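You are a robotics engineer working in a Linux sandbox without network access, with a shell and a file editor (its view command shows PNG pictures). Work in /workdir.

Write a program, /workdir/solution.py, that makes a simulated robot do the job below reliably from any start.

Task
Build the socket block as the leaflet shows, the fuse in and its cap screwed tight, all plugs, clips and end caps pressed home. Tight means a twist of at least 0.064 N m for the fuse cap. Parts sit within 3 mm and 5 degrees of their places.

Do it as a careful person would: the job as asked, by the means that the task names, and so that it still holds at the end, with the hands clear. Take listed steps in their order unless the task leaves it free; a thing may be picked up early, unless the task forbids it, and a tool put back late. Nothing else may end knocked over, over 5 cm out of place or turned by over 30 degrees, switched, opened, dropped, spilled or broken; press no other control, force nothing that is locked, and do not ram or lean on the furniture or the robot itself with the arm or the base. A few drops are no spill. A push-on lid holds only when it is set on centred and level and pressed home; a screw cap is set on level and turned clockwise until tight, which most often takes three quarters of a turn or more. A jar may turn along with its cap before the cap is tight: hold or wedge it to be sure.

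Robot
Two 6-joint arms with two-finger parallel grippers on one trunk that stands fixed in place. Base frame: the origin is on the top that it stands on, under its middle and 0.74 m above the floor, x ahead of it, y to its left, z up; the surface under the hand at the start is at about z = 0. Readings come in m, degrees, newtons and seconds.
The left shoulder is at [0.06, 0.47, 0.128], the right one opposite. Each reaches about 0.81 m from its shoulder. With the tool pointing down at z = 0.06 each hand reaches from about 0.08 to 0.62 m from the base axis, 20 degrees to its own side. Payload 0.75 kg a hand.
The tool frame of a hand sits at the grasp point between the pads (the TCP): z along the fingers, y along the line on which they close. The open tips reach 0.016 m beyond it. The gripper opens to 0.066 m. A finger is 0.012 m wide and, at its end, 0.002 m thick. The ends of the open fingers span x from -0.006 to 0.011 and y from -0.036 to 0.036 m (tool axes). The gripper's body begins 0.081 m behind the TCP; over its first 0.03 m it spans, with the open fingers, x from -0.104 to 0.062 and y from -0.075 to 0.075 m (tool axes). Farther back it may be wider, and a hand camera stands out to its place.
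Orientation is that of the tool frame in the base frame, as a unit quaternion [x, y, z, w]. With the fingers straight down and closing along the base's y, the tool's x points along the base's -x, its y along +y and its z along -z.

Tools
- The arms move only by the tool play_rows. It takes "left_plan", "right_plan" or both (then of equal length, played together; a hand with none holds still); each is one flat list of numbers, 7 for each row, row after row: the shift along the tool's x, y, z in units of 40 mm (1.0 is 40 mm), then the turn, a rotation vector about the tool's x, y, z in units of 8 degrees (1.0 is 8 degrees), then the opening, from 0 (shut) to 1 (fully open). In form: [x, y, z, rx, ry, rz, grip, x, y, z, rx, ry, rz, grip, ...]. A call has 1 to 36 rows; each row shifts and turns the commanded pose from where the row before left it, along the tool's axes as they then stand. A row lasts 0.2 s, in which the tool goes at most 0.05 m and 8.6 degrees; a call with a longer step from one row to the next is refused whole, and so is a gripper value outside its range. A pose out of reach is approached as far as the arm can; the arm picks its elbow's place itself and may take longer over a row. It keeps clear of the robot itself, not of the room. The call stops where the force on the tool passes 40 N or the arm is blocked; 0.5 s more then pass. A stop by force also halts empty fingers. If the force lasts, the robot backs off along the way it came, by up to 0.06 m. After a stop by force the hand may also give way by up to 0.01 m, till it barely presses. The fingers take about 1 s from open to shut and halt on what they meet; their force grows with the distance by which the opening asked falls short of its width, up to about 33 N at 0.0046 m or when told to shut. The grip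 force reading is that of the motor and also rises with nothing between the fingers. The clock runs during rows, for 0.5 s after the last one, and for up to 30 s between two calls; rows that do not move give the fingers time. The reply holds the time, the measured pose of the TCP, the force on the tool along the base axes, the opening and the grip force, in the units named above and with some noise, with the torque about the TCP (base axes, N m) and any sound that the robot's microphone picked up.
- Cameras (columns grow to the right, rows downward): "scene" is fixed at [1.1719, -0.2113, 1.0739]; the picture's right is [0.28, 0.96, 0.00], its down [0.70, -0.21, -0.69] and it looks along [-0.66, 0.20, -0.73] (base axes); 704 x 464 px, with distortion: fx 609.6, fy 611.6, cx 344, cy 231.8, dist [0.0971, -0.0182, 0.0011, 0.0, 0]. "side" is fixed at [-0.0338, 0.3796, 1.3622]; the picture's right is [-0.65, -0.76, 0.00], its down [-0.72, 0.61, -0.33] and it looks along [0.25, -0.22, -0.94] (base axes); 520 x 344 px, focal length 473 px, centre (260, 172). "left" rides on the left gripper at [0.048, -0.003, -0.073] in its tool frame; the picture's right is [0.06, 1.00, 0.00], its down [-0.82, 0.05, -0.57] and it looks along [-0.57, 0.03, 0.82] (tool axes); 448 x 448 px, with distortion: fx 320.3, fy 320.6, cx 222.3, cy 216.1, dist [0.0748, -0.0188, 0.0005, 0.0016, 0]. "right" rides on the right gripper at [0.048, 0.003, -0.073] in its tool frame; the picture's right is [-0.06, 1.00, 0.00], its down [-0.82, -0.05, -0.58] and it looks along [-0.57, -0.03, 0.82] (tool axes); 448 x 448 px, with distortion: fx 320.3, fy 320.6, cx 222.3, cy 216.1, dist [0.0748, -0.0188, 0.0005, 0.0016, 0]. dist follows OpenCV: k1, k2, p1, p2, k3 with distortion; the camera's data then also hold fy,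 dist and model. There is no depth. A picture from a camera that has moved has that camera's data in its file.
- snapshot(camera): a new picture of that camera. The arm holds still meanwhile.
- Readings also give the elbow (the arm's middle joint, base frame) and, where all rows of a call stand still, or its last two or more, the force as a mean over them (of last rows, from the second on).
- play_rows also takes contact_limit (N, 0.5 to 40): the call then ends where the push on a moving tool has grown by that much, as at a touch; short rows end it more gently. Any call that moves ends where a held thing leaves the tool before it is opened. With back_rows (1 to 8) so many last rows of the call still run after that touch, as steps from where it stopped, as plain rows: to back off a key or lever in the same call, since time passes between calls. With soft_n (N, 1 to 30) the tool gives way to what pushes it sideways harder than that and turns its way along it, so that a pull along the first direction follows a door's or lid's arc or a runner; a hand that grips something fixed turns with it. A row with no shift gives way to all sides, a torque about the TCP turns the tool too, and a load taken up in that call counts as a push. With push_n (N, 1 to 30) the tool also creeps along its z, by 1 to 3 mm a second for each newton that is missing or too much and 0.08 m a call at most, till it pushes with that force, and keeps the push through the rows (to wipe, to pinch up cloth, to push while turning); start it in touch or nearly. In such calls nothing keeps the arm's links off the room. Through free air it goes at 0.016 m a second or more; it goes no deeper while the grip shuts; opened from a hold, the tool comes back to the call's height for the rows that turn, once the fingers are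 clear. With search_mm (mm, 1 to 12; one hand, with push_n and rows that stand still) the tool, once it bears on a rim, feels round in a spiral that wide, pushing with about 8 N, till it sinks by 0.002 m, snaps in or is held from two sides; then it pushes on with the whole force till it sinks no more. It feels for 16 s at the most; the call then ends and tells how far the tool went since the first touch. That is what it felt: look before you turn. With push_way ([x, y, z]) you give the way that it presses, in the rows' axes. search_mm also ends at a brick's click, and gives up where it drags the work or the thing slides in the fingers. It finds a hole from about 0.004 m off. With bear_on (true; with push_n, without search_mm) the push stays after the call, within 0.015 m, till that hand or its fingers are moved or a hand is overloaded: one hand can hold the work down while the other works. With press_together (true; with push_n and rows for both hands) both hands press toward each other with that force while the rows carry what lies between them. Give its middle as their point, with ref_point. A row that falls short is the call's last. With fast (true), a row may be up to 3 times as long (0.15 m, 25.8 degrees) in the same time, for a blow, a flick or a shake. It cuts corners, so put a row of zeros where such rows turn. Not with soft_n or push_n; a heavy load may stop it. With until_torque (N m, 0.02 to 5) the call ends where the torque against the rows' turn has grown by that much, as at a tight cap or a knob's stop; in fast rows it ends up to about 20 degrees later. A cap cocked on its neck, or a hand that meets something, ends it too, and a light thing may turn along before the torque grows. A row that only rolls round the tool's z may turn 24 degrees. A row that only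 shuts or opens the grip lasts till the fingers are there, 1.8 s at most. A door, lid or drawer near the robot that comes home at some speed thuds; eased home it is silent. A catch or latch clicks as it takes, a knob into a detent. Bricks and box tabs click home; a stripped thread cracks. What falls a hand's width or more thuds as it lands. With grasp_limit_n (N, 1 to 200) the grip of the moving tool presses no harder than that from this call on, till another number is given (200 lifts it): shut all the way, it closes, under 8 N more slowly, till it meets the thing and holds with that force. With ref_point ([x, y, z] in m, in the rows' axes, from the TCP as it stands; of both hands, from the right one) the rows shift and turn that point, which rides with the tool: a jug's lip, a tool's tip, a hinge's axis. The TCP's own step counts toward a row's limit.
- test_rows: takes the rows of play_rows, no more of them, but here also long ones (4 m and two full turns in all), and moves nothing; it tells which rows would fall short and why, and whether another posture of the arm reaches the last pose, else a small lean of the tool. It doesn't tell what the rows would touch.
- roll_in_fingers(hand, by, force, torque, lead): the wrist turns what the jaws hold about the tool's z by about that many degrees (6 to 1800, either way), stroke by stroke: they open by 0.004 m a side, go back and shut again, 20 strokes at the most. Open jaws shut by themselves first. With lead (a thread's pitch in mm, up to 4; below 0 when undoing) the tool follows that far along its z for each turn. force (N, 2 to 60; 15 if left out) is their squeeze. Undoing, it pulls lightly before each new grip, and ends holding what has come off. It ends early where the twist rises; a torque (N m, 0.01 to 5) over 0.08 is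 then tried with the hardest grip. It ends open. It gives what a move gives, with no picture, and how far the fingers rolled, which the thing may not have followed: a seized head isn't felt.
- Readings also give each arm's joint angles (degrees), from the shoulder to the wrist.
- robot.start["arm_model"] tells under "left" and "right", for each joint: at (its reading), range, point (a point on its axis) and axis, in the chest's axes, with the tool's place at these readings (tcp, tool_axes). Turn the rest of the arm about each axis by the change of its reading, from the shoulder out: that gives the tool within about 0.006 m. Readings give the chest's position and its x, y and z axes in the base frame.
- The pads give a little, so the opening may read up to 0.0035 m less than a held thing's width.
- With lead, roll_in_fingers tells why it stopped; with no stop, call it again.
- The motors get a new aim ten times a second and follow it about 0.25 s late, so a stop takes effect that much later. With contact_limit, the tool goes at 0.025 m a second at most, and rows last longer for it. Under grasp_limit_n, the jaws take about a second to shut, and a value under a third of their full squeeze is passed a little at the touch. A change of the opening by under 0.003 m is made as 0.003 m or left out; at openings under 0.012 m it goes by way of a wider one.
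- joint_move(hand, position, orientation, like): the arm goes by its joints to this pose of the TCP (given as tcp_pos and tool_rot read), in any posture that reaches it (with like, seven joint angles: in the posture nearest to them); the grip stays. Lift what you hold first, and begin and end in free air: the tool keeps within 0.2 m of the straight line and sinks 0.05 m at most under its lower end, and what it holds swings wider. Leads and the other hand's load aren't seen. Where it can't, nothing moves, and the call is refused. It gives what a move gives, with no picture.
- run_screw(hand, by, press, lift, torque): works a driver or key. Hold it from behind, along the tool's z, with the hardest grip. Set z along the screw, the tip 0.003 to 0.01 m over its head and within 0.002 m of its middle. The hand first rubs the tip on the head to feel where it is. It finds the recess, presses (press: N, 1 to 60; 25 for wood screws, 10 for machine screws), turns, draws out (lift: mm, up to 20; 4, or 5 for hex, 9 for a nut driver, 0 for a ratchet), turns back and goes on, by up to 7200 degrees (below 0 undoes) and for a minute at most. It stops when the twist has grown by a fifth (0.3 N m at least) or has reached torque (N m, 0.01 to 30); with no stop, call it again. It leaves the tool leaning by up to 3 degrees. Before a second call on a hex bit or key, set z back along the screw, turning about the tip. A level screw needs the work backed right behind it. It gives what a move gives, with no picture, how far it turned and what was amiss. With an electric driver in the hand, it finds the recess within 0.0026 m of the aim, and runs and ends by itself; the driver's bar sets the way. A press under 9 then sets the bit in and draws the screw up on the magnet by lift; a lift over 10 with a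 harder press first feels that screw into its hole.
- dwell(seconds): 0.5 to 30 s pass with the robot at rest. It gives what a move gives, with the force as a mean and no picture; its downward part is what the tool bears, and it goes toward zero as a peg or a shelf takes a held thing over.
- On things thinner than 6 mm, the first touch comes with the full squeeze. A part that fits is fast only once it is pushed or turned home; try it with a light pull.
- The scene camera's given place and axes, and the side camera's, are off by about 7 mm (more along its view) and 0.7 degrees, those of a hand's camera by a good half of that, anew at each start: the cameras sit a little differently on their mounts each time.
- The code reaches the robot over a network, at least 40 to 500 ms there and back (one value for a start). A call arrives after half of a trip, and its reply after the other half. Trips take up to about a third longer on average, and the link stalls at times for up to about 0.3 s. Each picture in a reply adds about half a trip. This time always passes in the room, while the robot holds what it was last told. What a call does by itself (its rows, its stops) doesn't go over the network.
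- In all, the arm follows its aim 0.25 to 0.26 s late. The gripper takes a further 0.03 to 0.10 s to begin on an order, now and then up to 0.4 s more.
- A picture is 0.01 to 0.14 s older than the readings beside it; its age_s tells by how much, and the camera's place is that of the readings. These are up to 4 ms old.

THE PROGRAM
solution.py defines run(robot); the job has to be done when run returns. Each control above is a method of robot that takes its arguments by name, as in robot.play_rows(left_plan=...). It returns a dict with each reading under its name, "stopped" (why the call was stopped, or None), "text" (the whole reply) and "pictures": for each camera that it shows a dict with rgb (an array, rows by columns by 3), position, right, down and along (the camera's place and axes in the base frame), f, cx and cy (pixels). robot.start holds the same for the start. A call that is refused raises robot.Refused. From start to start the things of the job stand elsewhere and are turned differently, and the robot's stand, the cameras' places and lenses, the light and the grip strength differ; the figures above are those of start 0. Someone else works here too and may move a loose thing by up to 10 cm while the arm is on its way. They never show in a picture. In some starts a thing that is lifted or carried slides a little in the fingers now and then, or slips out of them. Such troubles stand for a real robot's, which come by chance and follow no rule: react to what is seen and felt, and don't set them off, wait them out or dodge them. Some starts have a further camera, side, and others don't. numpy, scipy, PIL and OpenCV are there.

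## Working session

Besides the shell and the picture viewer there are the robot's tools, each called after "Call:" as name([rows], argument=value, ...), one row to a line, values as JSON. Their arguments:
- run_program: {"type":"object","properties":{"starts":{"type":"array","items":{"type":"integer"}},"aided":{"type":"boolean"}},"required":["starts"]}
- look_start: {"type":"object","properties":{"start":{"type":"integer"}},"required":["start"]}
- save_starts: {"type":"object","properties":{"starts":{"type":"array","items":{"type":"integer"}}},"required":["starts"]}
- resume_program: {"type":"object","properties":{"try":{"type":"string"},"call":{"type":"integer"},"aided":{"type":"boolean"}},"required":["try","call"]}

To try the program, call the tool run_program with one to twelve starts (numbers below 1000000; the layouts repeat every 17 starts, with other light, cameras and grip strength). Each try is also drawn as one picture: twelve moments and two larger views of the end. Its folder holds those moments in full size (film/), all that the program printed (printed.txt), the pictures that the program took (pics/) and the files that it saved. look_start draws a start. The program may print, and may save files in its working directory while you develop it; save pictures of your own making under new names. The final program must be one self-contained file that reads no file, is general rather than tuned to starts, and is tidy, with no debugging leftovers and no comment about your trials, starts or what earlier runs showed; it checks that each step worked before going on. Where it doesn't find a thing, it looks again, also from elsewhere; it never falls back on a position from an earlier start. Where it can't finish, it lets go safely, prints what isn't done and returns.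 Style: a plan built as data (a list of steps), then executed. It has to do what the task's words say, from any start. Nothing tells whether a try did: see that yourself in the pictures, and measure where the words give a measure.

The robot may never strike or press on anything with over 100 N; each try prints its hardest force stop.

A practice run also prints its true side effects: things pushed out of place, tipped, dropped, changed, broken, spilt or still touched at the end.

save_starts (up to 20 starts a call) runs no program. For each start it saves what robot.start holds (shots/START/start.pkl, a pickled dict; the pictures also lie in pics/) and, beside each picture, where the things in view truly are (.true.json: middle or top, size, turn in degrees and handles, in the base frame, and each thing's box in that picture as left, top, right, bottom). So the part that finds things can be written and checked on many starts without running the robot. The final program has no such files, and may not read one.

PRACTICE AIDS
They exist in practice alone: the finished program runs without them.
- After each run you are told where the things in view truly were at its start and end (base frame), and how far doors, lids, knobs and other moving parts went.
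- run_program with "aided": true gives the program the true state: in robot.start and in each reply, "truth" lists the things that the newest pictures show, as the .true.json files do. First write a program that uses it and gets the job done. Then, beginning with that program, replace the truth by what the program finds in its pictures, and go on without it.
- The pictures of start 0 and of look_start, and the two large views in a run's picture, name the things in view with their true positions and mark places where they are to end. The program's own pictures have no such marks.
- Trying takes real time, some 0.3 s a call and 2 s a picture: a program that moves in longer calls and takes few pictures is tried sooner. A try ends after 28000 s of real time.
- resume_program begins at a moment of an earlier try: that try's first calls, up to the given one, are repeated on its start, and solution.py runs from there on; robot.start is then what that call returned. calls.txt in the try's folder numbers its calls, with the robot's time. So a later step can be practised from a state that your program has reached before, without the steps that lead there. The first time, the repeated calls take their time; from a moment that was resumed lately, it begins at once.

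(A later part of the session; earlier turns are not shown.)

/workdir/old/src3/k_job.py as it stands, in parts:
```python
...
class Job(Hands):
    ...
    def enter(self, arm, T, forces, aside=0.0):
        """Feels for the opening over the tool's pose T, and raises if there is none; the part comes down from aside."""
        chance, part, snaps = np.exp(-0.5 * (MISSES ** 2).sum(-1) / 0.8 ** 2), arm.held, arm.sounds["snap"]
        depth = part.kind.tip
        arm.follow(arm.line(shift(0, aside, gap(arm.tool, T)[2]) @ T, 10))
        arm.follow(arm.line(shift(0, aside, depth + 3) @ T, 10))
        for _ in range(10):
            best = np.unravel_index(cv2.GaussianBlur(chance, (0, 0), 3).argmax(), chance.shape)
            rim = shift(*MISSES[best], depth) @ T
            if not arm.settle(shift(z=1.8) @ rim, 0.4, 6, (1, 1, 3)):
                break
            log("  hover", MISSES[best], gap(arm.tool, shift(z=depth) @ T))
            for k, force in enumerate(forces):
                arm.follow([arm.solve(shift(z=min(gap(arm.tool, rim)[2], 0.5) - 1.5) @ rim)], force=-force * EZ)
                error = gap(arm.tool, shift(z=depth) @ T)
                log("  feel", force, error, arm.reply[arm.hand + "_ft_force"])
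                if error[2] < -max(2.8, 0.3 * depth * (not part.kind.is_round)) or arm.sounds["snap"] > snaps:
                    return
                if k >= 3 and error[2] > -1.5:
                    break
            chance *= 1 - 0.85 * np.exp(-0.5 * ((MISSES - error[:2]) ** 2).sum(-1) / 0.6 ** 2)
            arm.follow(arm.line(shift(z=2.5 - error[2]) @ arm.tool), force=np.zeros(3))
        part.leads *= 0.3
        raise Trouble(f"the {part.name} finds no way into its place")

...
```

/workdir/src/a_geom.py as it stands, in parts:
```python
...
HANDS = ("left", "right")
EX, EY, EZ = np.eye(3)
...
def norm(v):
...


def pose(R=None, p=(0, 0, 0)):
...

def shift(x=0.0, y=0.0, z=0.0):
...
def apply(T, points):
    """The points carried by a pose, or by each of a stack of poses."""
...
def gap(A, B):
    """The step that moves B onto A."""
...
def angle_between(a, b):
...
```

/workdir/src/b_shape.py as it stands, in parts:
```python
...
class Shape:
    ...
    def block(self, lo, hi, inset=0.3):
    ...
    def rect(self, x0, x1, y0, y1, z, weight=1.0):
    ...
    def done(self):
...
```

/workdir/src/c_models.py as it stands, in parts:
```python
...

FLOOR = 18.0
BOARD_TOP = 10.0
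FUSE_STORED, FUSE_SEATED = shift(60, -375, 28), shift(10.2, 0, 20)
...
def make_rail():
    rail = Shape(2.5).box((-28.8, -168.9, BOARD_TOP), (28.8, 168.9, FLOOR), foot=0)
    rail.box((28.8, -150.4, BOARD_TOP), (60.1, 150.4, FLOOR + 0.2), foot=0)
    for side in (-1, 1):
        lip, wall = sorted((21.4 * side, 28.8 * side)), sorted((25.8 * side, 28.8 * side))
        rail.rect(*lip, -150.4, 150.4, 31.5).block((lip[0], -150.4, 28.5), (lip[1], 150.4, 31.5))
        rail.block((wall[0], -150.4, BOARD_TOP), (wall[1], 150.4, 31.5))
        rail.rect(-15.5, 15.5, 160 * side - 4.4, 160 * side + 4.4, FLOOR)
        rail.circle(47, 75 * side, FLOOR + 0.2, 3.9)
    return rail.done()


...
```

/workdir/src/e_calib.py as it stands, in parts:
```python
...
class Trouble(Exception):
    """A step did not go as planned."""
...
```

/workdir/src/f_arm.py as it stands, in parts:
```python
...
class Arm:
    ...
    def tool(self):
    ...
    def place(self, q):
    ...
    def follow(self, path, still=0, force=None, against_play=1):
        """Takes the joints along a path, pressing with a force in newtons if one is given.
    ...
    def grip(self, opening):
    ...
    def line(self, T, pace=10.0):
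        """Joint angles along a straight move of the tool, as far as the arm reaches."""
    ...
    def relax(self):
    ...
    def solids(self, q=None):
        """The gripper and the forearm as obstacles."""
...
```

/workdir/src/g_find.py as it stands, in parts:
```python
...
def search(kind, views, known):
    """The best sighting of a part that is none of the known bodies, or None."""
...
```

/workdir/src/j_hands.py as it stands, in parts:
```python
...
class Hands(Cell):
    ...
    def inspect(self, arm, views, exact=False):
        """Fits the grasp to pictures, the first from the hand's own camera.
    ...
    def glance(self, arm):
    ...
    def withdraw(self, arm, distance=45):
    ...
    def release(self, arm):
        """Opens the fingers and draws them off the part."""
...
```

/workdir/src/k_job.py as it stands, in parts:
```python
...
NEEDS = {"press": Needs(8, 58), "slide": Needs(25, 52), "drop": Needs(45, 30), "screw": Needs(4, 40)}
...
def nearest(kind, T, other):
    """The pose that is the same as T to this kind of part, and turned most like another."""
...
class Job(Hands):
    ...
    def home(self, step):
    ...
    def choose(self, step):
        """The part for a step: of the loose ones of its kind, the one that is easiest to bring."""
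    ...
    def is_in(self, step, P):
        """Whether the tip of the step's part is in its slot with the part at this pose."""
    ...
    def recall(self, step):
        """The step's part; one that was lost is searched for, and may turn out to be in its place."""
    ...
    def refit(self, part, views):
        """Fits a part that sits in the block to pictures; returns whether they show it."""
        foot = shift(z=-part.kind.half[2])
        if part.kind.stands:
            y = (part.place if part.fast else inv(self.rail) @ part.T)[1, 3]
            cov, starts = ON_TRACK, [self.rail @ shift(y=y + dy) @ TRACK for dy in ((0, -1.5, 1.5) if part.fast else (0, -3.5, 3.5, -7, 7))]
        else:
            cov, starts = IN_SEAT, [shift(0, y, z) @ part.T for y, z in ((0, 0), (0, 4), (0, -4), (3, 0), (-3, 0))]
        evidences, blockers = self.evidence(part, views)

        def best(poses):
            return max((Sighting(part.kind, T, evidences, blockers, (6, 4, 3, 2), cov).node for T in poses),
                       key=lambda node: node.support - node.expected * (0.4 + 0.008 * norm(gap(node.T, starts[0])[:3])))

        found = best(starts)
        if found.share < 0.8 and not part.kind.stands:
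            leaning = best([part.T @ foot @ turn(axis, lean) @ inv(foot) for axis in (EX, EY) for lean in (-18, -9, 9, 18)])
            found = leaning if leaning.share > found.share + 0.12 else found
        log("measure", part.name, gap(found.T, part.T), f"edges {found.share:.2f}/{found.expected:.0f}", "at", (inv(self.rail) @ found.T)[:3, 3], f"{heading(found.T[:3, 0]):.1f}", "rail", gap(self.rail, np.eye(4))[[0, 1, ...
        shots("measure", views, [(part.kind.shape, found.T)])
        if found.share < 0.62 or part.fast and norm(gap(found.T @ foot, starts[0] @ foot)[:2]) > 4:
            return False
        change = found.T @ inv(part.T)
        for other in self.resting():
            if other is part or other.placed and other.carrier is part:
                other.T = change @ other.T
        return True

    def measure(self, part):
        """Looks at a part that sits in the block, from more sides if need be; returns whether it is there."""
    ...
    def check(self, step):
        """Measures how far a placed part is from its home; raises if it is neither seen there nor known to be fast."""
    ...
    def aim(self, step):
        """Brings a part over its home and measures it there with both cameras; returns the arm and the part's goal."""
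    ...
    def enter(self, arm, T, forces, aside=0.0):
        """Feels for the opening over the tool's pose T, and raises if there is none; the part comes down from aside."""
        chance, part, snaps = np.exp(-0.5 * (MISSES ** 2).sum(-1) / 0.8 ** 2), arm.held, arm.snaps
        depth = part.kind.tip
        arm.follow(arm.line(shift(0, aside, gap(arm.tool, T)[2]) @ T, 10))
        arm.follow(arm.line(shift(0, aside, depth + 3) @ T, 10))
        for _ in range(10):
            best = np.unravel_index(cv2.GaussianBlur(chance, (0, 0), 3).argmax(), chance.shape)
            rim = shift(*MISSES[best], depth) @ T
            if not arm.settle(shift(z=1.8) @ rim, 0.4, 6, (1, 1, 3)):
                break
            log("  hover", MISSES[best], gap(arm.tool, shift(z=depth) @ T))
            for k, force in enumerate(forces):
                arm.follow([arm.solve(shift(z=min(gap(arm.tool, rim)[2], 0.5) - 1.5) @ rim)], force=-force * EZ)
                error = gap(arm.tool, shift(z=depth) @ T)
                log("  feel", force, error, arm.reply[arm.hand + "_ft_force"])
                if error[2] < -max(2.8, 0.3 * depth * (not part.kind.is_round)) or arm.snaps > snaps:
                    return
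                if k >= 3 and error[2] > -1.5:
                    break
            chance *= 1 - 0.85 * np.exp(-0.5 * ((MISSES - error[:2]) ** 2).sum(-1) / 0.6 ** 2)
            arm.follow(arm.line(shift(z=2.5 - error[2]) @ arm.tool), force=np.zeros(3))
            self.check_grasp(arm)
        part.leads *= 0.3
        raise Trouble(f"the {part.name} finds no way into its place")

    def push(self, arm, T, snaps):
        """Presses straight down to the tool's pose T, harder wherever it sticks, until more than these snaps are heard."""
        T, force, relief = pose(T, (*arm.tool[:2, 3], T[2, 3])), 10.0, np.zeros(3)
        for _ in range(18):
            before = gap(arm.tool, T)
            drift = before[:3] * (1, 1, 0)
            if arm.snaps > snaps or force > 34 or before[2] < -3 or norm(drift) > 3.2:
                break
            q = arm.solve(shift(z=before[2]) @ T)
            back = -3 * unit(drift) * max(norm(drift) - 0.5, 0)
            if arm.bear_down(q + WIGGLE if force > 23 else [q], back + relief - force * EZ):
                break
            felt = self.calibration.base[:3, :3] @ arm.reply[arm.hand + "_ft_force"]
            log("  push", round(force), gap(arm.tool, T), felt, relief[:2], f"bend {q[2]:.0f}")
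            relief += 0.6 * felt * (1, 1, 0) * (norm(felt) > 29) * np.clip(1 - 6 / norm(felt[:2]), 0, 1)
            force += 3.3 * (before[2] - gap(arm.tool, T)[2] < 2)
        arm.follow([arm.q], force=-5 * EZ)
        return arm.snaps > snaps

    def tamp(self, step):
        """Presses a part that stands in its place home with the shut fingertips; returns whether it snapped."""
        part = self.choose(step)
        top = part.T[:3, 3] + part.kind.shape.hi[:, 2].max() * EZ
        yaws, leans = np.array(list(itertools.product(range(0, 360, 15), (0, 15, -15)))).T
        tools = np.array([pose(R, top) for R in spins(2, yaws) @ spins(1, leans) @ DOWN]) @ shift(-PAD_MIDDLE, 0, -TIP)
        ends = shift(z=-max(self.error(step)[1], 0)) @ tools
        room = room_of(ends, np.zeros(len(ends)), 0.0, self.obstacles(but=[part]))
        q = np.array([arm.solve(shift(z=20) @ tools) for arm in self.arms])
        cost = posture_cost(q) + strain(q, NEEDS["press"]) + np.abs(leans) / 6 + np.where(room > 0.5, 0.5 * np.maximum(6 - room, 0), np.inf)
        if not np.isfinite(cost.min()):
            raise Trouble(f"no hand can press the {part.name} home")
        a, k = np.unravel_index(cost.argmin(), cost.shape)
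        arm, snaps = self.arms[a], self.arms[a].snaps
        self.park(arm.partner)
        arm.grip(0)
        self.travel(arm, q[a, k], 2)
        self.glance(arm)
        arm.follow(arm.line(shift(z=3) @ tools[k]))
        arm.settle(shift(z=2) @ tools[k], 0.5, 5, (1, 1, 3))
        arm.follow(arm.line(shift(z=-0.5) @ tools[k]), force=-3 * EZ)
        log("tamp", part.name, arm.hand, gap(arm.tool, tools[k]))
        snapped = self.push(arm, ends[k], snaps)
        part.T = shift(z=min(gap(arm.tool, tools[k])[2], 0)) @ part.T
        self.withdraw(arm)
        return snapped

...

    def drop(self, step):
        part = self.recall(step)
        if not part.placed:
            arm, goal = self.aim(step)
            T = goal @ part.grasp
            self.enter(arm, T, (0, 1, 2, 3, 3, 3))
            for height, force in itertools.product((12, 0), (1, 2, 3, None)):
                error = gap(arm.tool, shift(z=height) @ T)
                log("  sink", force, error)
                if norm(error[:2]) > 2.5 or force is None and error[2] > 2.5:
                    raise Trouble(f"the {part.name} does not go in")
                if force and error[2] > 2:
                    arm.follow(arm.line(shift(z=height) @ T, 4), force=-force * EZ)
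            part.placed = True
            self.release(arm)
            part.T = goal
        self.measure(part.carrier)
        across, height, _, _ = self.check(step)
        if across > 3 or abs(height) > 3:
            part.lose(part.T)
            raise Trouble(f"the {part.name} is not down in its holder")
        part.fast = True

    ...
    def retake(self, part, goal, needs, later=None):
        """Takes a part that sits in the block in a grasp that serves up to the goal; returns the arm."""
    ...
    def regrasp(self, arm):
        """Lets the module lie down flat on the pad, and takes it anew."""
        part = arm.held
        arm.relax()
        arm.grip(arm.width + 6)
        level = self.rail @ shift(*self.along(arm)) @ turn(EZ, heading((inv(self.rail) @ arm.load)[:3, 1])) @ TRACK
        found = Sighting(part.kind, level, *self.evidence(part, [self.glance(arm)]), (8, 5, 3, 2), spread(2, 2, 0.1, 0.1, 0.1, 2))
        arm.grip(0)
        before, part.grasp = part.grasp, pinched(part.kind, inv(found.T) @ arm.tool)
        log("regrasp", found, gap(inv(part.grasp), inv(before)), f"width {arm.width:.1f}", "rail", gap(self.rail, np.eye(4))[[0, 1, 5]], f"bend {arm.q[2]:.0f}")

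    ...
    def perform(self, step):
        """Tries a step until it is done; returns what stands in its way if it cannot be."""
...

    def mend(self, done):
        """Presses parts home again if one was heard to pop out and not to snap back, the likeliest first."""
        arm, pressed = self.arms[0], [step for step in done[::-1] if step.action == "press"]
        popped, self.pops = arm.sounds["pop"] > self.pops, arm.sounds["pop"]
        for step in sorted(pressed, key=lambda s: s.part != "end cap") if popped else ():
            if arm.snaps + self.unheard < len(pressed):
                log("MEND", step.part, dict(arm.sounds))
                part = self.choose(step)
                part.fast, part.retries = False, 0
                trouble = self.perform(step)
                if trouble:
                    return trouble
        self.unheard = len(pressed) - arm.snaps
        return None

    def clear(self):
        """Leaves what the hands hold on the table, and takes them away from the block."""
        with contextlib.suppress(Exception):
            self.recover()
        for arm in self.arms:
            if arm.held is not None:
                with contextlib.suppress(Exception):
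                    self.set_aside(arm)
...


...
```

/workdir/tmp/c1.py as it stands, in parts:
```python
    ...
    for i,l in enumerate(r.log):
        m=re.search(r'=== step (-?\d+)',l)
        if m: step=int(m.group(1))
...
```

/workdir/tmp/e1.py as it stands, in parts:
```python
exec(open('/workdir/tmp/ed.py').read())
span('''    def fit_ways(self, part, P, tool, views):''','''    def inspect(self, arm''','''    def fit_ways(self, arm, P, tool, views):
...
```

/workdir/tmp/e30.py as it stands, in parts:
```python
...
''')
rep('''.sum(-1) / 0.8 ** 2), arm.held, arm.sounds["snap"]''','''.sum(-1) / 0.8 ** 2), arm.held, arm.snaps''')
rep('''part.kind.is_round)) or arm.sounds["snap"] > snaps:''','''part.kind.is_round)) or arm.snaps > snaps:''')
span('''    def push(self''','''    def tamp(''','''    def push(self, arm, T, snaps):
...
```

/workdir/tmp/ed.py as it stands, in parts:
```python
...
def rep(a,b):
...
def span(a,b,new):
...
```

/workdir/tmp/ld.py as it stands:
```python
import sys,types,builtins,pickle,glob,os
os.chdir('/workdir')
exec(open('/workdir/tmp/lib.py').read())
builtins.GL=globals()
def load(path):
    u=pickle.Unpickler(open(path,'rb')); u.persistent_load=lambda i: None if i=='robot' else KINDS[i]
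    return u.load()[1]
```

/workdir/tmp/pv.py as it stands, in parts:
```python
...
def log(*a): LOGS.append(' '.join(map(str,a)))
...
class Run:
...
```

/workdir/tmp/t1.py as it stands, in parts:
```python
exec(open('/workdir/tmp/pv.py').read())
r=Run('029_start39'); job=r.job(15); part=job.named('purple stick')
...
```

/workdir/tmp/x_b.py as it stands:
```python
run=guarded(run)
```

```bash
cd /workdir; export OMP_NUM_THREADS=1; cat > tmp/e.py <<'EOF'
exec(open('/workdir/tmp/ed.py').read())
rep('found.share + 0.12 else','found.share + 0.1 else')
rep('''arm.held, arm.snaps
        depth''','''arm.held, arm.sounds["snap"]
        depth''')
rep('''(not part.kind.is_round)) or arm.snaps > snaps:''','''(not part.kind.is_round)) or arm.sounds["snap"] > snaps:''')
span('    def push(self, arm, T, snaps):','        for _ in range(18):','''    def push(self, arm, T, heard, limit=34):
        """Presses straight down to the tool's pose T, harder wherever it sticks, until a snap adds to the sounds heard."""
        T, force, relief = pose(T, (*arm.tool[:2, 3], T[2, 3])), 10.0, np.zeros(3)
''')
rep('if arm.snaps > snaps or force > 34 or','if (arm.sounds - heard)["snap"] or force > limit or')
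rep('''        arm.follow([arm.q], force=-5 * EZ)
        return arm.snaps > snaps
''','''        arm.follow([arm.q], force=-5 * EZ)
''')
rep('''    def tamp(self, step):
        """Presses a part that stands in its place home with the shut fingertips; returns whether it snapped."""''','''    def tamp(self, step, limit):
        """Presses on a part that stands in its place with the shut fingertips."""''')
rep('arm, snaps = self.arms[a], self.arms[a].snaps','arm = self.arms[a]')
rep('''        self.glance(arm)
        arm.follow(arm.line(shift(z=3) @ tools[k]))''','''        self.glance(arm)
        heard = arm.sounds.copy()
        arm.follow(arm.line(shift(z=3) @ tools[k]))''')
span('        snapped = self.push(arm, ends[k], snaps)','    def drop(self, step):','''        self.push(arm, ends[k], heard, limit)
        self.withdraw(arm)

    def press_again(self, step, limit):
        """Takes hold of a part that stands in its place, sets it upright and presses it."""
        part = self.choose(step)
        goal = nearest(part.kind, self.home(step), part.T)
        arm = self.retake(part, goal, NEEDS["press"])
        heard, error = arm.sounds.copy(), gap(arm.load, goal)
        if norm(error[3:]) > 4:
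            arm.follow(arm.line(shift(z=error[2]) @ goal @ part.grasp), force=-3 * EZ)
        self.push(arm, goal @ part.grasp, heard, limit)
        log("pressed again", part.name, error, gap(arm.load, goal))
        self.release(arm)

    def insert(self, step):
        """Presses a part into its slot and lets go, as a pull would lift the light rail; raises if it is seen outside."""
        arm, goal = self.aim(step)
        part, heard = arm.held, arm.sounds.copy()
        self.enter(arm, goal @ part.grasp, (0, 2, 4, 7, 10, 13), step.aside)
        self.push(arm, goal @ part.grasp, heard)
        log("pressed", part.name, dict(arm.sounds - heard), gap(arm.load, goal))
        if not (arm.sounds - heard)["snap"]:
            self.inspect(arm, [self.glance(a) for a in (arm, arm.partner) if not a.parked], exact=True)
            log("seen", gap(arm.load, nearest(part.kind, self.home(step), arm.load)))
            if not self.is_in(step, arm.load):
                raise Trouble(f"the {part.name} does not go in")
        part.placed, part.retries = True, 0
        self.release(arm)
        part.fast = (arm.sounds - heard)["snap"] > (arm.sounds - heard)["pop"]

    def press(self, step):
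        """A part is home when it was heard to snap in, or has stood a second push, and is seen upright and down."""
        part, ear = self.recall(step), self.arms[0]
        if not part.placed:
            self.insert(step)
        while part.placed:
            across, height, turned, _ = self.check(step)
            if part.carrier and across > 2 and self.measure(part.carrier):
                _, height, turned, _ = self.check(step)
            slack = min(part.retries, 2)
            if turned < 5 + slack and (height < 2.2 + slack if part.fast else height < 1.6 and slack):
                part.fast = True
                return
            if part.retries >= 4 or not (part.fast or self.is_in(step, part.T)):
                part.placed = part.fast
                break
            part.retries, snaps = part.retries + 1, ear.snaps
            remedy = self.press_again if part.retries % 2 or turned > 5 else self.tamp
            remedy(step, 21 if height < 1.6 else 34)
            part.fast = ear.snaps > snaps or part.fast and ear.snaps == snaps
        raise Trouble(f"the {part.name} does not go home")

''')
EOF
python3 tmp/e.py; grep -n "snaps" src/*.py; sed -n '/^class Part/,/^class Cell/p' src/h_cell.py;  grep -a -h "RESULT" runs/029_*/log.txt | grep -v "module\|outlet [TF]\|fuse" | sed 's/.*RESULT \(.*\) \(True\|False\) \[\(.*\)\]/\3 \1/' | awk '{t=sqrt($4*$4+$5*$5+$6*$6); if (t>2.5) print t, $0}'
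```

```text
src/f_arm.py:55:    def snaps(self):
src/f_arm.py:223:        reply = self.robot.snapshot(camera=self.hand)
src/k_job.py:182:        chance, part, snaps = np.exp(-0.5 * (MISSES ** 2).sum(-1) / 0.8 ** 2), arm.held, arm.sounds["snap"]
src/k_job.py:196:                if error[2] < -max(2.8, 0.3 * depth * (not part.kind.is_round)) or arm.sounds["snap"] > snaps:
src/k_job.py:294:            part.retries, snaps = part.retries + 1, ear.snaps
src/k_job.py:297:            part.fast = ear.snaps > snaps or part.fast and ear.snaps == snaps
src/k_job.py:517:            if arm.snaps + self.unheard < len(pressed):
src/k_job.py:524:        self.unheard = len(pressed) - arm.snaps
class Part:
    """One part of the kit: T is its pose where it rests, grasp the tool's pose in its frame while it is held.

    leads tells how strongly the pictures so far speak against each other way round that it might lie.
    It is placed once it is in its slot, and fast once it is home there.
    """

    def __init__(self, name):
        self.name, self.kind = name, KINDS[name]
        self.T = self.grasp = self.last = self.carrier = self.place = None
        self.placed = self.fast = False
        self.leads = np.zeros(len(self.kind.lookalikes))
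        self.failures, self.retries, self.turned = [], 0, 0

    @property
    def body(self):
        return self.kind.shape, self.T

    def solids(self):
        return [solid.at(self.T) for solid in self.kind.shape.solids]

    def lose(self, T):
        """Notes that the part was last at T and is no longer known to be anywhere."""
        self.last, self.T, self.leads = T[:3, 3], None, 0 * self.leads
        self.placed = self.fast = False


class Cell:
2.71956  0.21 -0.05 -0.67  1.86  1.58 -1.2  end cap
2.57955  0.29  0.74  0.93 -2.34  0.11  1.08 purple stick
3.20676  2.36 -3.54  1.09  0.3   3.17  0.38 phone charger
3.78313  1.08 -0.66  0.99 -0.28  3.76  0.31 phone charger
```

```bash
cd /workdir; for f in runs/02[5-9]_*/log.txt; do awk -v f=$(echo $f | sed 's/runs.//; s/.log.txt//') '/=== step/{st=$4" "$5" "$6} /HEARD.*pop/{print f, st, $0} /MEND/{print f, st, $0}' $f; done | cut -c1-120
```

```text
025_start19 3 grey outlet [380] HEARD pop
025_start19 9 fuse cap [782] HEARD pop
025_start19 9 fuse cap [797] HEARD pop
025_start19 9 fuse cap [820] HEARD pop
025_start19 9 fuse cap [822] HEARD pop
025_start19 9 fuse cap [845] HEARD pop
025_start25 2 white outlet [270] HEARD pop
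027_start29 2 white outlet [303] HEARD pop
027_start29 8 fuse t [794] HEARD pop
027_start29 12 outlet tester [1216] HEARD pop
027_start30 16 pink stick [2063] HEARD pop
027_start30 17 teal stick [2171] HEARD snap, pop
027_start30 18 white stick [2234] HEARD snap, pop
027_start32 3 grey outlet [370] HEARD pop
027_start33 12 outlet tester [1170] HEARD pop, snap
027_start34 18 white stick [2085] HEARD pop, snap
027_start35 1 switch module [194] HEARD pop
027_start35 9 fuse cap [867] HEARD pop
027_start35 18 white stick [1631] HEARD pop
027_start36 18 white stick [1491] HEARD pop
027_start36 18 white stick [1525] MEND end cap {'snap': 11, 'pop': 1}
027_start36 18 white stick [1558] HEARD pop
027_start36 18 white stick [1585] MEND end cap {'snap': 12, 'pop': 2}
027_start36 18 white stick [1613] MEND white stick {'snap': 12, 'pop': 2}
027_start36 18 white stick [1640] MEND teal stick {'snap': 12, 'pop': 2}
027_start36 18 white stick [1665] MEND pink stick {'snap': 12, 'pop': 2}
027_start36 18 white stick [1690] MEND purple stick {'snap': 12, 'pop': 2}
027_start36 18 white stick [1715] MEND phone charger {'snap': 12, 'pop': 2}
027_start36 18 white stick [1746] MEND plug timer {'snap': 12, 'pop': 2}
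027_start36 18 white stick [1771] MEND outlet tester {'snap': 12, 'pop': 2}
027_start36 18 white stick [1798] MEND clip {'snap': 12, 'pop': 2}
027_start36 18 white stick [1825] MEND clip {'snap': 12, 'pop': 2}
028_start30 1 switch module [227] HEARD pop
028_start30 2 white outlet [324] HEARD pop
029_start38 9 fuse cap [765] HEARD pop
029_start39 14 phone charger [1291] HEARD pop
029_start39 15 purple stick [1363] HEARD snap, pop
029_start40 9 fuse cap [835] HEARD pop
029_start40 15 purple stick [1359] HEARD pop, snap
029_start41 3 grey outlet [287] HEARD pop
029_start42 9 fuse cap [835] HEARD pop
029_start43 9 fuse cap [781] HEARD pop
```

```bash
cd /workdir; for s in 029_start38 029_start41 029_start39 027_start36; do echo == $s; grep -a -B3 -A4 "HEARD.*pop" runs/$s/log.txt | cut -c1-130 | sed 's/  */ /g' | head -42; done
```

```text
== 029_start38
[762] twist 0.03 [0.91 0.11 0.01]
[763] twist 0.05 [ 0.72 -0.05 -0.1 ]
[764] twist 0.07 [ 0.57 -0.45 -0.09]
[765] HEARD pop
[765] twist 0.06 [ 0.44 -0.49 -0.28]
[766] twist 0.04 [-0.03 -0.91 -0.37]
[767] twist 0.03 [-0.8 -0.53 0.03]
[768] twist 0.05 [-0.91 -0.92 -0.36]
== 029_start41
[284] slide to -27.0 0 1.0 [-0.35 2.16 0.08 0.27 0.14 0.07] [-6.2, -13.1, -1.5]
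[285] slide to 0.3 0 1.0 [-0.17 1.57 0.1 0.43 0.07 -0.12] [-6.0, -14.6, -1.5]
[286] slide to 26.0 0 1.0 [-0.3 0.66 0.08 0.27 0.16 -0.1 ] [-8.5, -21.5, 1.4]
[287] HEARD pop
[288] HEARD snap
[295] measure grey outlet [ 0.34 0.34 -0.26 -0.18 -0.17 0.45] edges 0.78/219 at [ 0.02 27.58 37.84] -89.7 rail [-0.55 0.61 0.0
[295] RESULT grey outlet False [ 0.02 2.58 -0.16 0.08 -0. 0.31]
[295] saved s3 {'snap': 2, 'pop': 1}
== 029_start39
[1289] push 20 [-0.2 -0.67 5.24 0.26 0.06 -0.16] [ 2.33 2.67 16.7 ] [0. 0.] bend 43
[1290] HEARD snap
[1290] push 23 [-0.98 -0.67 1.07 0.03 0.06 0.18] [ 5.7 8.84 17.6 ] [0. 0.] bend 43
[1291] HEARD pop
[1291] pressed phone charger False [ 0.43 -2.43 1.12 0.38 -0.17 0.06]
[1293] inspect 2 phone charger [ 0.25 0.23 -0.13 0.09 0.15 -0.02] share 0.89 of 74 lead 20 width 28.8 <cam 0.78/368 ok 1.0> <ca
[1293] seen [-0.33 -1.85 1.29 0.53 -0.36 0.15]
[1294] HEARD snap
--
[1360] push 13 [ 0.6 -0.1 1.47 -0.18 -0.3 0.11] [ 3.19 8.17 10. ] [0. 0.] bend 54
[1361] push 17 [ 0.6 0.4 0.87 -0.18 -0.3 -0. ] [ 1.21 0.59 10.3 ] [0. 0.] bend 54
[1362] push 20 [ 0.4 0.1 -0.53 -0.18 -0.3 0.11] [ 6.32 10.93 18.2 ] [0. 0.] bend 54
[1363] HEARD snap, pop
[1363] push 23 [-0.76 -0.63 -4.3 -0.73 -0.54 0.68] [-0.18 2.2 14.5 ] [0. 0.] bend 54
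[1364] pressed purple stick False [-0.19 -1.53 -3.92 -0.85 -0.54 0.57]
[1366] inspect 2 purple stick [-0.68 0.06 -0.15 -0.02 -0.09 0. ] share 0.48 of 22 lead 16 width 8.0 <cam 0.63/260 ok 1.1> <cam 
[1366] seen [ 0.95 -1.43 -3.82 -0.76 -0.7 0.6 ]
== 027_start36
[1489] push 20 [-0.1 0.2 5.36 0.17 -0.08 -0.09] [ 3.13 5.14 15.1 ] [0. 0.] bend 76
[1490] HEARD snap
[1490] push 23 [-0.31 -0.31 0.67 -0.07 0.01 0.23] [ 7.05 11.1 18.5 ] [0. 0.] bend 76
[1491] HEARD pop
[1491] pressed white stick False [-0.03 -0.55 0.88 -0.07 0.01 0.16]
[1493] inspect 2 white stick [-0.28 0.04 -0.02 0.04 -0.33 -0.01] share 0.91 of 57 lead 17 width 24.8 <cam 0.86/287 ok 1.3> <cam 
[1493] seen [-0.54 -0.58 0.96 0.47 -0.07 0.12]
[1502] measure white stick [ 0.17 0.22 -0.66 -0.08 0.36 -0.22] edges 0.92/50 at [ -0.53 -138.79 81. ] 179.2 rail [-0.93 0.1
--
[1550] plan end cap 1.1 [('pick', 'right', 0), ('fit', 'right', 0)]
[1552] before grasp end cap [-0.07 0.1 -0.26 0.1 -0.06 0.32] <fill 0.84 edges 0.77/71 q 2.38 lead 0> <cam 0.85/350 ok 0.6>
[1557] at grasp end cap [ 0.43 0.23 0.71 -0.15 -0.19 0.22] sweep 4.199999999942396 width 65.9
[1558] HEARD pop
[1558] closed 56.9 of 57.6 [-0.08 -0.07 0.01 -0.14 -0.03 0.46]
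[1560] inspect 1 end cap [ 0.02 -0.06 -0.45 0.17 -0.37 -0.24] share 0.92 of 84 lead 20 width 56.9 <cam 0.89/336 ok 1.2>
[1560] plan end cap 0.0 [('fit', 'right', 0)]
[1565] inspect 2 end cap [ 0.02 0.1 5.57 0.01 -0.45 0.15] share 0.88 of 103 lead 20 width 56.9 <cam 0.83/242 ok 1.5> <cam 0.8
```

```bash
cd /workdir; sed -n '/^\[1490\] HEARD/,/^\[1525\] MEND/p;/^\[1613\] MEND/,/^\[1640\] MEND/p' runs/027_start36/log.txt | cut -c1-130 | sed 's/  */ /g'; grep -a -n "^149[0-9] " runs/027_start36/calls.txt | cut -c1-150; tail -5 runs/027_start36/printed.txt | cut -c1-300; ls runs/027_start36 | grep -v "^v\|^s[0-9-]"
```

```text
[1490] HEARD snap
[1490] push 23 [-0.31 -0.31 0.67 -0.07 0.01 0.23] [ 7.05 11.1 18.5 ] [0. 0.] bend 76
[1491] HEARD pop
[1491] pressed white stick False [-0.03 -0.55 0.88 -0.07 0.01 0.16]
[1493] inspect 2 white stick [-0.28 0.04 -0.02 0.04 -0.33 -0.01] share 0.91 of 57 lead 17 width 24.8 <cam 0.86/287 ok 1.3> <cam 
[1493] seen [-0.54 -0.58 0.96 0.47 -0.07 0.12]
[1502] measure white stick [ 0.17 0.22 -0.66 -0.08 0.36 -0.22] edges 0.92/50 at [ -0.53 -138.79 81. ] 179.2 rail [-0.93 0.1
[1502] RESULT white stick False [-0.37 -0.36 0.3 0.39 0.29 -0.1 ]
[1510] tamp white stick right [-0.03 0.23 1.26 0.33 -0.11 0.46]
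[1511] push 10 [-0.2 -0.9 1.57 0.07 -0.12 0.15] [0.7 0.01 8.5 ] [0. 0.] bend 74
[1512] push 13 [-0.39 -0.7 1.57 0.07 -0.12 0.15] [ 3.18 1.64 13.6 ] [0. 0.] bend 74
[1513] push 17 [-0.3 -0.7 1.47 0.07 -0.12 0.15] [ 0.4 -0.29 14.7 ] [0. 0.] bend 74
[1514] push 20 [-0.3 -0.7 1.37 0.07 -0.12 0.15] [ 4.22 6.16 22.8 ] [0. 0.] bend 74
[1515] push 23 [-0.08 -0.31 1.17 0.08 -0.38 0.61] [ 1.07 2.01 23.6 ] [0. 0.] bend 74
[1516] push 27 [-0.2 -0.8 1.27 0.07 -0.12 0.3 ] [ 0.55 3.71 24.7 ] [0. 0.] bend 74
[1517] push 30 [-0.29 -0.3 1.16 0.23 -0.16 0.56] [ 3.66 2.65 29.1 ] [0. 0.] bend 74
[1518] push 33 [-0.39 -1. 1.18 0.02 -0.01 0.71] [ 8.03 12.21 37.1 ] [0. 0.] bend 74
[1525] measure white stick [-0.12 -0.34 0.49 0.62 -0.04 0.15] edges 0.92/50 at [ -0.56 -139.13 81.49] 179.4 rail [-0.79 0.1
[1525] RESULT white stick True [-0.49 -0.7 0.79 1. 0.25 0.05]
[1525] MEND end cap {'snap': 11, 'pop': 1}
[1613] MEND white stick {'snap': 12, 'pop': 2}
[1619] measure white stick [ 0.13 0.96 -0.15 -0.5 -0.02 -0.26] edges 0.92/50 at [ -0.39 -138.31 81.34] 179.1 rail [-0.67 0.3
[1619] RESULT white stick False [-0.37 0.26 0.64 0.5 0.23 -0.21]
[1625] tamp white stick right [-0.4 -0.22 0.88 0.17 -0.07 -0.05]
[1626] push 10 [-0.3 -0.5 1.53 0.01 -0.02 0.05] [-0.21 0.6 9.7 ] [0. 0.] bend 74
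[1627] push 13 [-0.29 -0.5 1.43 -0.09 -0.08 0.05] [ 6.45 11.09 19.5 ] [0. 0.] bend 74
[1628] push 17 [-0.29 -0.5 1.32 0.07 -0.12 0.05] [ 4.5 7.36 22.5 ] [0. 0.] bend 74
[1629] push 20 [-0.29 -0.2 1.53 -0.04 -0.18 0.05] [ 1.87 2.23 21.4 ] [0. 0.] bend 74
[1630] push 23 [-0.48 -0.51 1.42 0.02 -0.28 0.31] [ 7.16 10.2 28. ] [0. 0.] bend 74
[1631] push 27 [ 0.21 0.6 1.5 0.28 -0.53 0.21] [-2.86 -3.14 27.2 ] [2.23 3.17] bend 74
[1632] push 30 [ 0.01 0.1 1.28 0.44 -0.57 0.47] [ 4.27 9.46 36. ] [2.23 3.17] bend 74
[1633] STOPPED right stopped in row 5 (right hand): the force on the tool passed its limit at 43 N (the readings are from after th
[1640] measure white stick [ 0.43 0.05 -0.18 -0.24 -0.11 0.62] edges 0.93/50 at [ -0.01 -138.21 81.16] 179.7 rail [-0.69 0.2
[1640] RESULT white stick True [0.06 0.3 0.46 0.27 0.12 0.41]
[1640] MEND teal stick {'snap': 12, 'pop': 2}
1490:1490 2677.7 s play_rows
1491:1491 2678.5 s play_rows
1492:1492 2678.6 s snapshot
1493:1493 2678.9 s snapshot
1494:1494 2680.2 s play_rows
1495:1495 2681.7 s play_rows
1496:1496 2682.5 s joint_move
1497:1497 2686.6 s play_rows
1498:1498 2687.4 s joint_move
1499:1499 2691.1 s play_rows
The socket block is built.
calls.txt
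film
film.png
log.txt
pics
printed.txt
solution.py
trace.pkl
```

```bash
cd /workdir; export OMP_NUM_THREADS=1; cat > tmp/e.py <<'EOF'
exec(open('/workdir/tmp/ed.py').read())
rep('if turned < 5 + slack and','if turned < 6 + slack and')
rep('part.retries % 2 or turned > 5 else','part.retries % 2 or turned > 6 else')
span('    def mend(self, done):','    def clear(self):','''    def mend(self, done):
        """After a pop that no snap has followed, looks the pressed parts over, and then presses them again one by one."""
        ear, pressed = self.arms[0], [step for step in done[::-1] if step.action == "press"]
        popped, self.pops = ear.sounds["pop"] > self.pops, ear.sounds["pop"]
        suspects = sorted(pressed, key=lambda step: step is not done[-1] and step.part != "end cap")
        for trusted, step in itertools.product((True, False), suspects):
            if popped and ear.snaps + self.unheard < len(pressed):
                log("MEND", step.part, trusted, dict(ear.sounds))
                part = self.choose(step)
                part.fast, part.retries = trusted, 0
                trouble = self.perform(step)
                if trouble:
                    return trouble
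        self.unheard = len(pressed) - ear.snaps
        return None

''')
EOF
python3 tmp/e.py; for s in "38 395 410" "39 168 184"; do set -- $s; echo == $1; awk -v a=$2 -v b=$3 'match($0,/^\[[0-9]+\]/){n=substr($0,2,RLENGTH-2)+0} n>=a && n<=b' runs/029_start$1/log.txt | cut -c1-170 | sed 's/  */ /g'; done
```

```text
== 38
[395] regrasp <fill 0.69 edges 0.73/217 q 2.15 lead 0> [-0.05 0. -0.06 0. 0.03 -0. ] width 41.1 rail [-0.62 0.74 0.09] bend 99
[398] on pad 4 [ 0.32 -4.82 -0.09 -0.03 -0.08 0.12]
[399] slide to -173.1 4 0.5 [-0.36 0.18 -0.21 0.05 -0.01 0.12] [-5.7, -9.2, 1.2]
[400] slide to -171.6 -3.2 0.5 [ 3.05 -0.84 0.08 0.29 -0.28 -0.52] [12.9, 8.4, -2.7]
[401] slide to -169.1 -3.2 0.5 [ 2.93 -1.24 0.08 0.29 -0.23 -0.32] [-4.3, -10.1, 0.1]
[402] slide to -165.1 -1.6 0.5 [ 1.2 -0.86 0.07 0.13 -0.04 -0.39] [-4.8, -10.0, -0.3]
[403] slide to -161.1 0 1 [ 0.01 0.64 0.05 0.37 0.04 -0.07] [-4.4, -8.8, -0.9]
[404] STOPPED right stopped in row 5 (right hand): the force on the tool passed its limit at 40 N (the readings are from after the stop); the commanded pose is now the me
[404] slide to -135.4 0 1.0 [ 0.94 -17.56 -0.01 -2.32 0.9 1.45] [4.1, 5.3, 7.6]
[404] TROUBLE Trouble('the red outlet is jammed') 
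== 39
[171] on pad 4 [ 1.16 -4.6 -0.1 -0.16 -0.16 -0.02]
[172] slide to -173.1 4 0.5 [ 1. -0.25 -0.52 0.08 0.08 -0.22] [-6.2, -10.3, 1.8]
[173] slide to -171.6 -3.2 0.5 [ 4.2 -0.55 -0.04 -0.12 0.1 -0.56] [9.2, 6.8, -1.7]
[174] slide to -169.1 -3.2 0.5 [ 3.35 0.54 -0.11 -0.31 -0.09 -0.48] [-2.9, -8.6, 1.9]
[175] slide to -165.1 -1.6 0.5 [ 1.48 0.12 -0.3 -0.05 -0.12 -0.33] [-6.0, -7.5, 2.0]
[176] slide to -161.1 0 1 [ 0.2 0.99 -0.1 0.12 0.01 -0.06] [-4.8, -7.8, 0.9]
[177] STOPPED right stopped in row 5 (right hand): the force on the tool passed its limit at 40 N (the readings are from after the stop); the commanded pose is now the me
[177] slide to -135.1 0 1.0 [ 1.46 -15.38 0.86 -1.84 0.28 1.66] [3.2, 2.4, 2.3]
[177] TROUBLE Trouble('the switch module is jammed') 
[184] measure switch module [-1.49 -0.39 -0.7 1.72 -0.2 0.09] edges 0.81/343 at [ 0.5 -151.54 37.88] -88.1 rail [-0.93 0.7 0.04]
[184] RESULT switch module False [ 0.68 -276.54 -0.12 -0.12 0.05 1.83]
[184] direct 1.2050499 right
```

```bash
cd /workdir; export OMP_NUM_THREADS=1; cat tmp/dev.py | head -45; cat > tmp/t2.py <<'EOF'
exec(open('/workdir/tmp/pv.py').read())
for d in sorted(glob.glob('/workdir/runs/02[79]_*')):
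    r=Run(os.path.basename(d)); out=[]
    for i,l in enumerate(r.log):
        m=re.match(r'\[(\d+)\]   slide to -161.1',l)
        if m:
            c=int(m.group(1)); step=[int(re.search(r'=== step (-?\d+)',x).group(1)) for x in r.log[:i] if '=== step' in x][-1]
            job=r.job(step); t=[t for t in r.trace if t['call']<=c][-1]; arm=job.arms[HANDS.index(t['hand'])]
            T=arm.place(t['q']); tips=apply(T,np.array([(x,y,16.) for x in (-2.5,8.3) for y in (-22,22)]))
            jam='jammed' in ' '.join(r.log[i+1:i+5])
            out.append(f"{tips[:,2].min():.0f}/{angle_between(T[:3,2],-EZ):.0f}{'y' if abs(T[1,1])>0.7 else 'x'}{'!!!' if jam else ''}")
    print(d[-11:],' '.join(out))
EOF
python3 tmp/t2.py
```

```text
# ---- development helpers (not part of the final program)
import pickle,time,os,sys,io
np.set_printoptions(precision=2,suppress=True,linewidth=170)
LOG=open('log.txt','w'); CALLS=[0]; TRACE=[]
def log(*a): print(f'[{CALLS[0]}]',*a,file=LOG,flush=True)
class Spy:
    def __init__(s,r): s.r=r; s.start=r.start; s.Refused=r.Refused
    def __getattr__(s,n):
        f=getattr(s.r,n)
        def g(**k):
            CALLS[0]+=1; out=f(**k); s.last=out
            return out
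        return g
_take=Arm.take
_hear=Arm.hear
def hear(self,reply):
    _hear(self,reply)
    if reply.get('heard') and self.index==0: log('HEARD',reply['heard'])
Arm.hear=hear
def take(self,reply):
  try: return _take(self,reply)
  finally:
    TRACE.append(dict(call=CALLS[0],hand=self.hand,q=self.q,other=self.partner.q,centre=self.centre,slack=self.slack,t=reply['time'],F=reply[self.hand+'_ft_force'],M=reply[self.hand+'_moment'],w=self.width,g=reply[self.hand+'_gripper_force'],stopped=reply.get('stopped')))
Arm.take=take
_send=Arm.send
def send(self,commands,**k):
    out=_send(self,commands,**k); TRACE[-1]['cmd']=self.chain.inverse(self.command); return out
Arm.send=send
class P(pickle.Pickler):
    def persistent_id(s,o):
        if isinstance(o,Spy): return 'robot'
        if isinstance(o,Kind): return [k for k,v in KINDS.items() if v is o][0]
    def reducer_override(s,o):
        if isinstance(o,type) and globals().get(o.__name__) is o and o.__module__==Arm.__module__: return eval,('__import__("builtins").GL["%s"]'%o.__name__,)
        return NotImplemented
import builtins; builtins.GL=globals()
def save(obj,name):
    with open(name+'.pkl','wb') as f: P(f).dump((CALLS[0],obj))
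    return name
def load(path,robot):
    u=pickle.Unpickler(open(path,'rb')); u.persistent_load=lambda i: robot if i=='robot' else KINDS[i]
    CALLS[0],obj=u.load(); return obj

N=[0]
def note(**k): TRACE[-1].update(k)
027_start29 
027_start30 
027_start31 
027_start32 
027_start33 
027_start34 
027_start35 
027_start36 
029_start37 39/18x 43/0x 43/0x 39/0x 41/1x 41/0x
029_start38 38/1x 40/0x 41/1x 37/0x!!! 40/0x 42/1x
029_start39 36/15x!!! 43/1x 42/0x 42/0x 42/0x 40/0x
029_start40 41/0x 40/0x 40/15x 41/0x 44/1x 40/0x
029_start41 40/0x 43/0x 41/1x 40/0x 40/0x 40/1x
029_start42 42/0x 46/1x 40/0x 40/1x 42/0x 41/0x
029_start43 40/15x 40/0x 38/19x 42/1x 41/0x 44/0x
029_start44 44/0x 42/0x 43/0x 39/0x 41/0x 40/1x
```

```bash
cd /workdir; export OMP_NUM_THREADS=1; cat > tmp/e.py <<'EOF'
exec(open('/workdir/tmp/ed.py').read())
rep('''        """Lets the module lie down flat on the pad, and takes it anew."""
        part = arm.held
        arm.relax()
        arm.grip(arm.width + 6)
''','''        """Lets the module lie down flat on the pad, and takes it anew, with the fingertips well above the rail's lips."""
        part = arm.held
        arm.relax()
        arm.grip(arm.width + 6)
        rise = LIPS + 9.5 - min(solid.points[:, 2].min() for solid in arm.solids())
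        if rise > 1.5:
            arm.follow(arm.line(shift(z=rise) @ arm.tool))
''')
rep('FLOOR = 18.0\nBOARD_TOP = 10.0','BOARD_TOP, FLOOR, LIPS = 10.0, 18.0, 31.5')
rep('rail.rect(*lip, -150.4, 150.4, 31.5).block((lip[0], -150.4, 28.5), (lip[1], 150.4, 31.5))','rail.rect(*lip, -150.4, 150.4, LIPS).block((lip[0], -150.4, LIPS - 3), (lip[1], 150.4, LIPS))')
rep('(wall[1], 150.4, 31.5))','(wall[1], 150.4, LIPS))')
rep('for solid in arm.solids())\n        if rise','for solid in arm.solids()[:4])\n        if rise')
EOF
python3 tmp/e.py; python3 tmp/build.py dev.py x_b.py; cat tmp/build.py; grep -n "class Solid" -A22 src/*.py | head -40
```

```text
import sys,glob
s=''.join(open(f).read() for f in sorted(glob.glob('/workdir/src/*.py')))
for n in sys.argv[1:]: s+='\n\n'+open('/workdir/tmp/'+n).read()
open('/workdir/solution.py','w').write(s); compile(s,'solution.py','exec')
src/b_shape.py:9:class Solid:
src/b_shape.py-10-    """A convex body with eight corners, listed like those of a box."""
src/b_shape.py-11-
src/b_shape.py-12-    def __init__(self, points, planes=None):
src/b_shape.py-13-        self.points = np.asarray(points, float)
src/b_shape.py-14-        self.planes = np.unique(ConvexHull(self.points).equations.round(5), axis=0) if planes is None else planes
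src/b_shape.py-15-        self.lo, self.hi = self.points.min(0), self.points.max(0)
src/b_shape.py-16-
src/b_shape.py-17-    def at(self, T):
src/b_shape.py-18-        return Solid(apply(T, self.points), self.planes @ inv(T))
src/b_shape.py-19-
src/b_shape.py-20-    def skin(self, spacing):
src/b_shape.py-21-        """Points all over its surface."""
src/b_shape.py-22-        cube = self.points.reshape(2, 2, 2, 3)
src/b_shape.py-23-        counts = [2 + int(np.linalg.norm(np.diff(cube, axis=k), axis=-1).max() / spacing) for k in range(3)]
src/b_shape.py-24-        grid = np.array(list(itertools.product(*(np.linspace(0, 1, n) for n in counts))))
src/b_shape.py-25-        grid = grid[((grid == 0) | (grid == 1)).any(1)]
src/b_shape.py-26-        u, v, w = (np.c_[1 - g, g] for g in grid.T)
src/b_shape.py-27-        return np.einsum("ni,nj,nk,ijkd->nd", u, v, w, cube)
src/b_shape.py-28-
src/b_shape.py-29-
src/b_shape.py-30-def clearance(points, solids, cap=25.0, table=True):
src/b_shape.py-31-    """How far each point is from the table and from the solids, up to cap."""
```

```bash
cd /workdir; sed -i 's/min(solid.points\[:, 2\].min() for solid in arm.solids()\[:4\])/min(solid.lo[2] for solid in arm.solids())/' src/k_job.py; python3 tmp/build.py dev.py x_b.py; grep -n "solid.lo\[2\]" src/k_job.py
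```

```text
425:        rise = LIPS + 9.5 - min(solid.lo[2] for solid in arm.solids())
```

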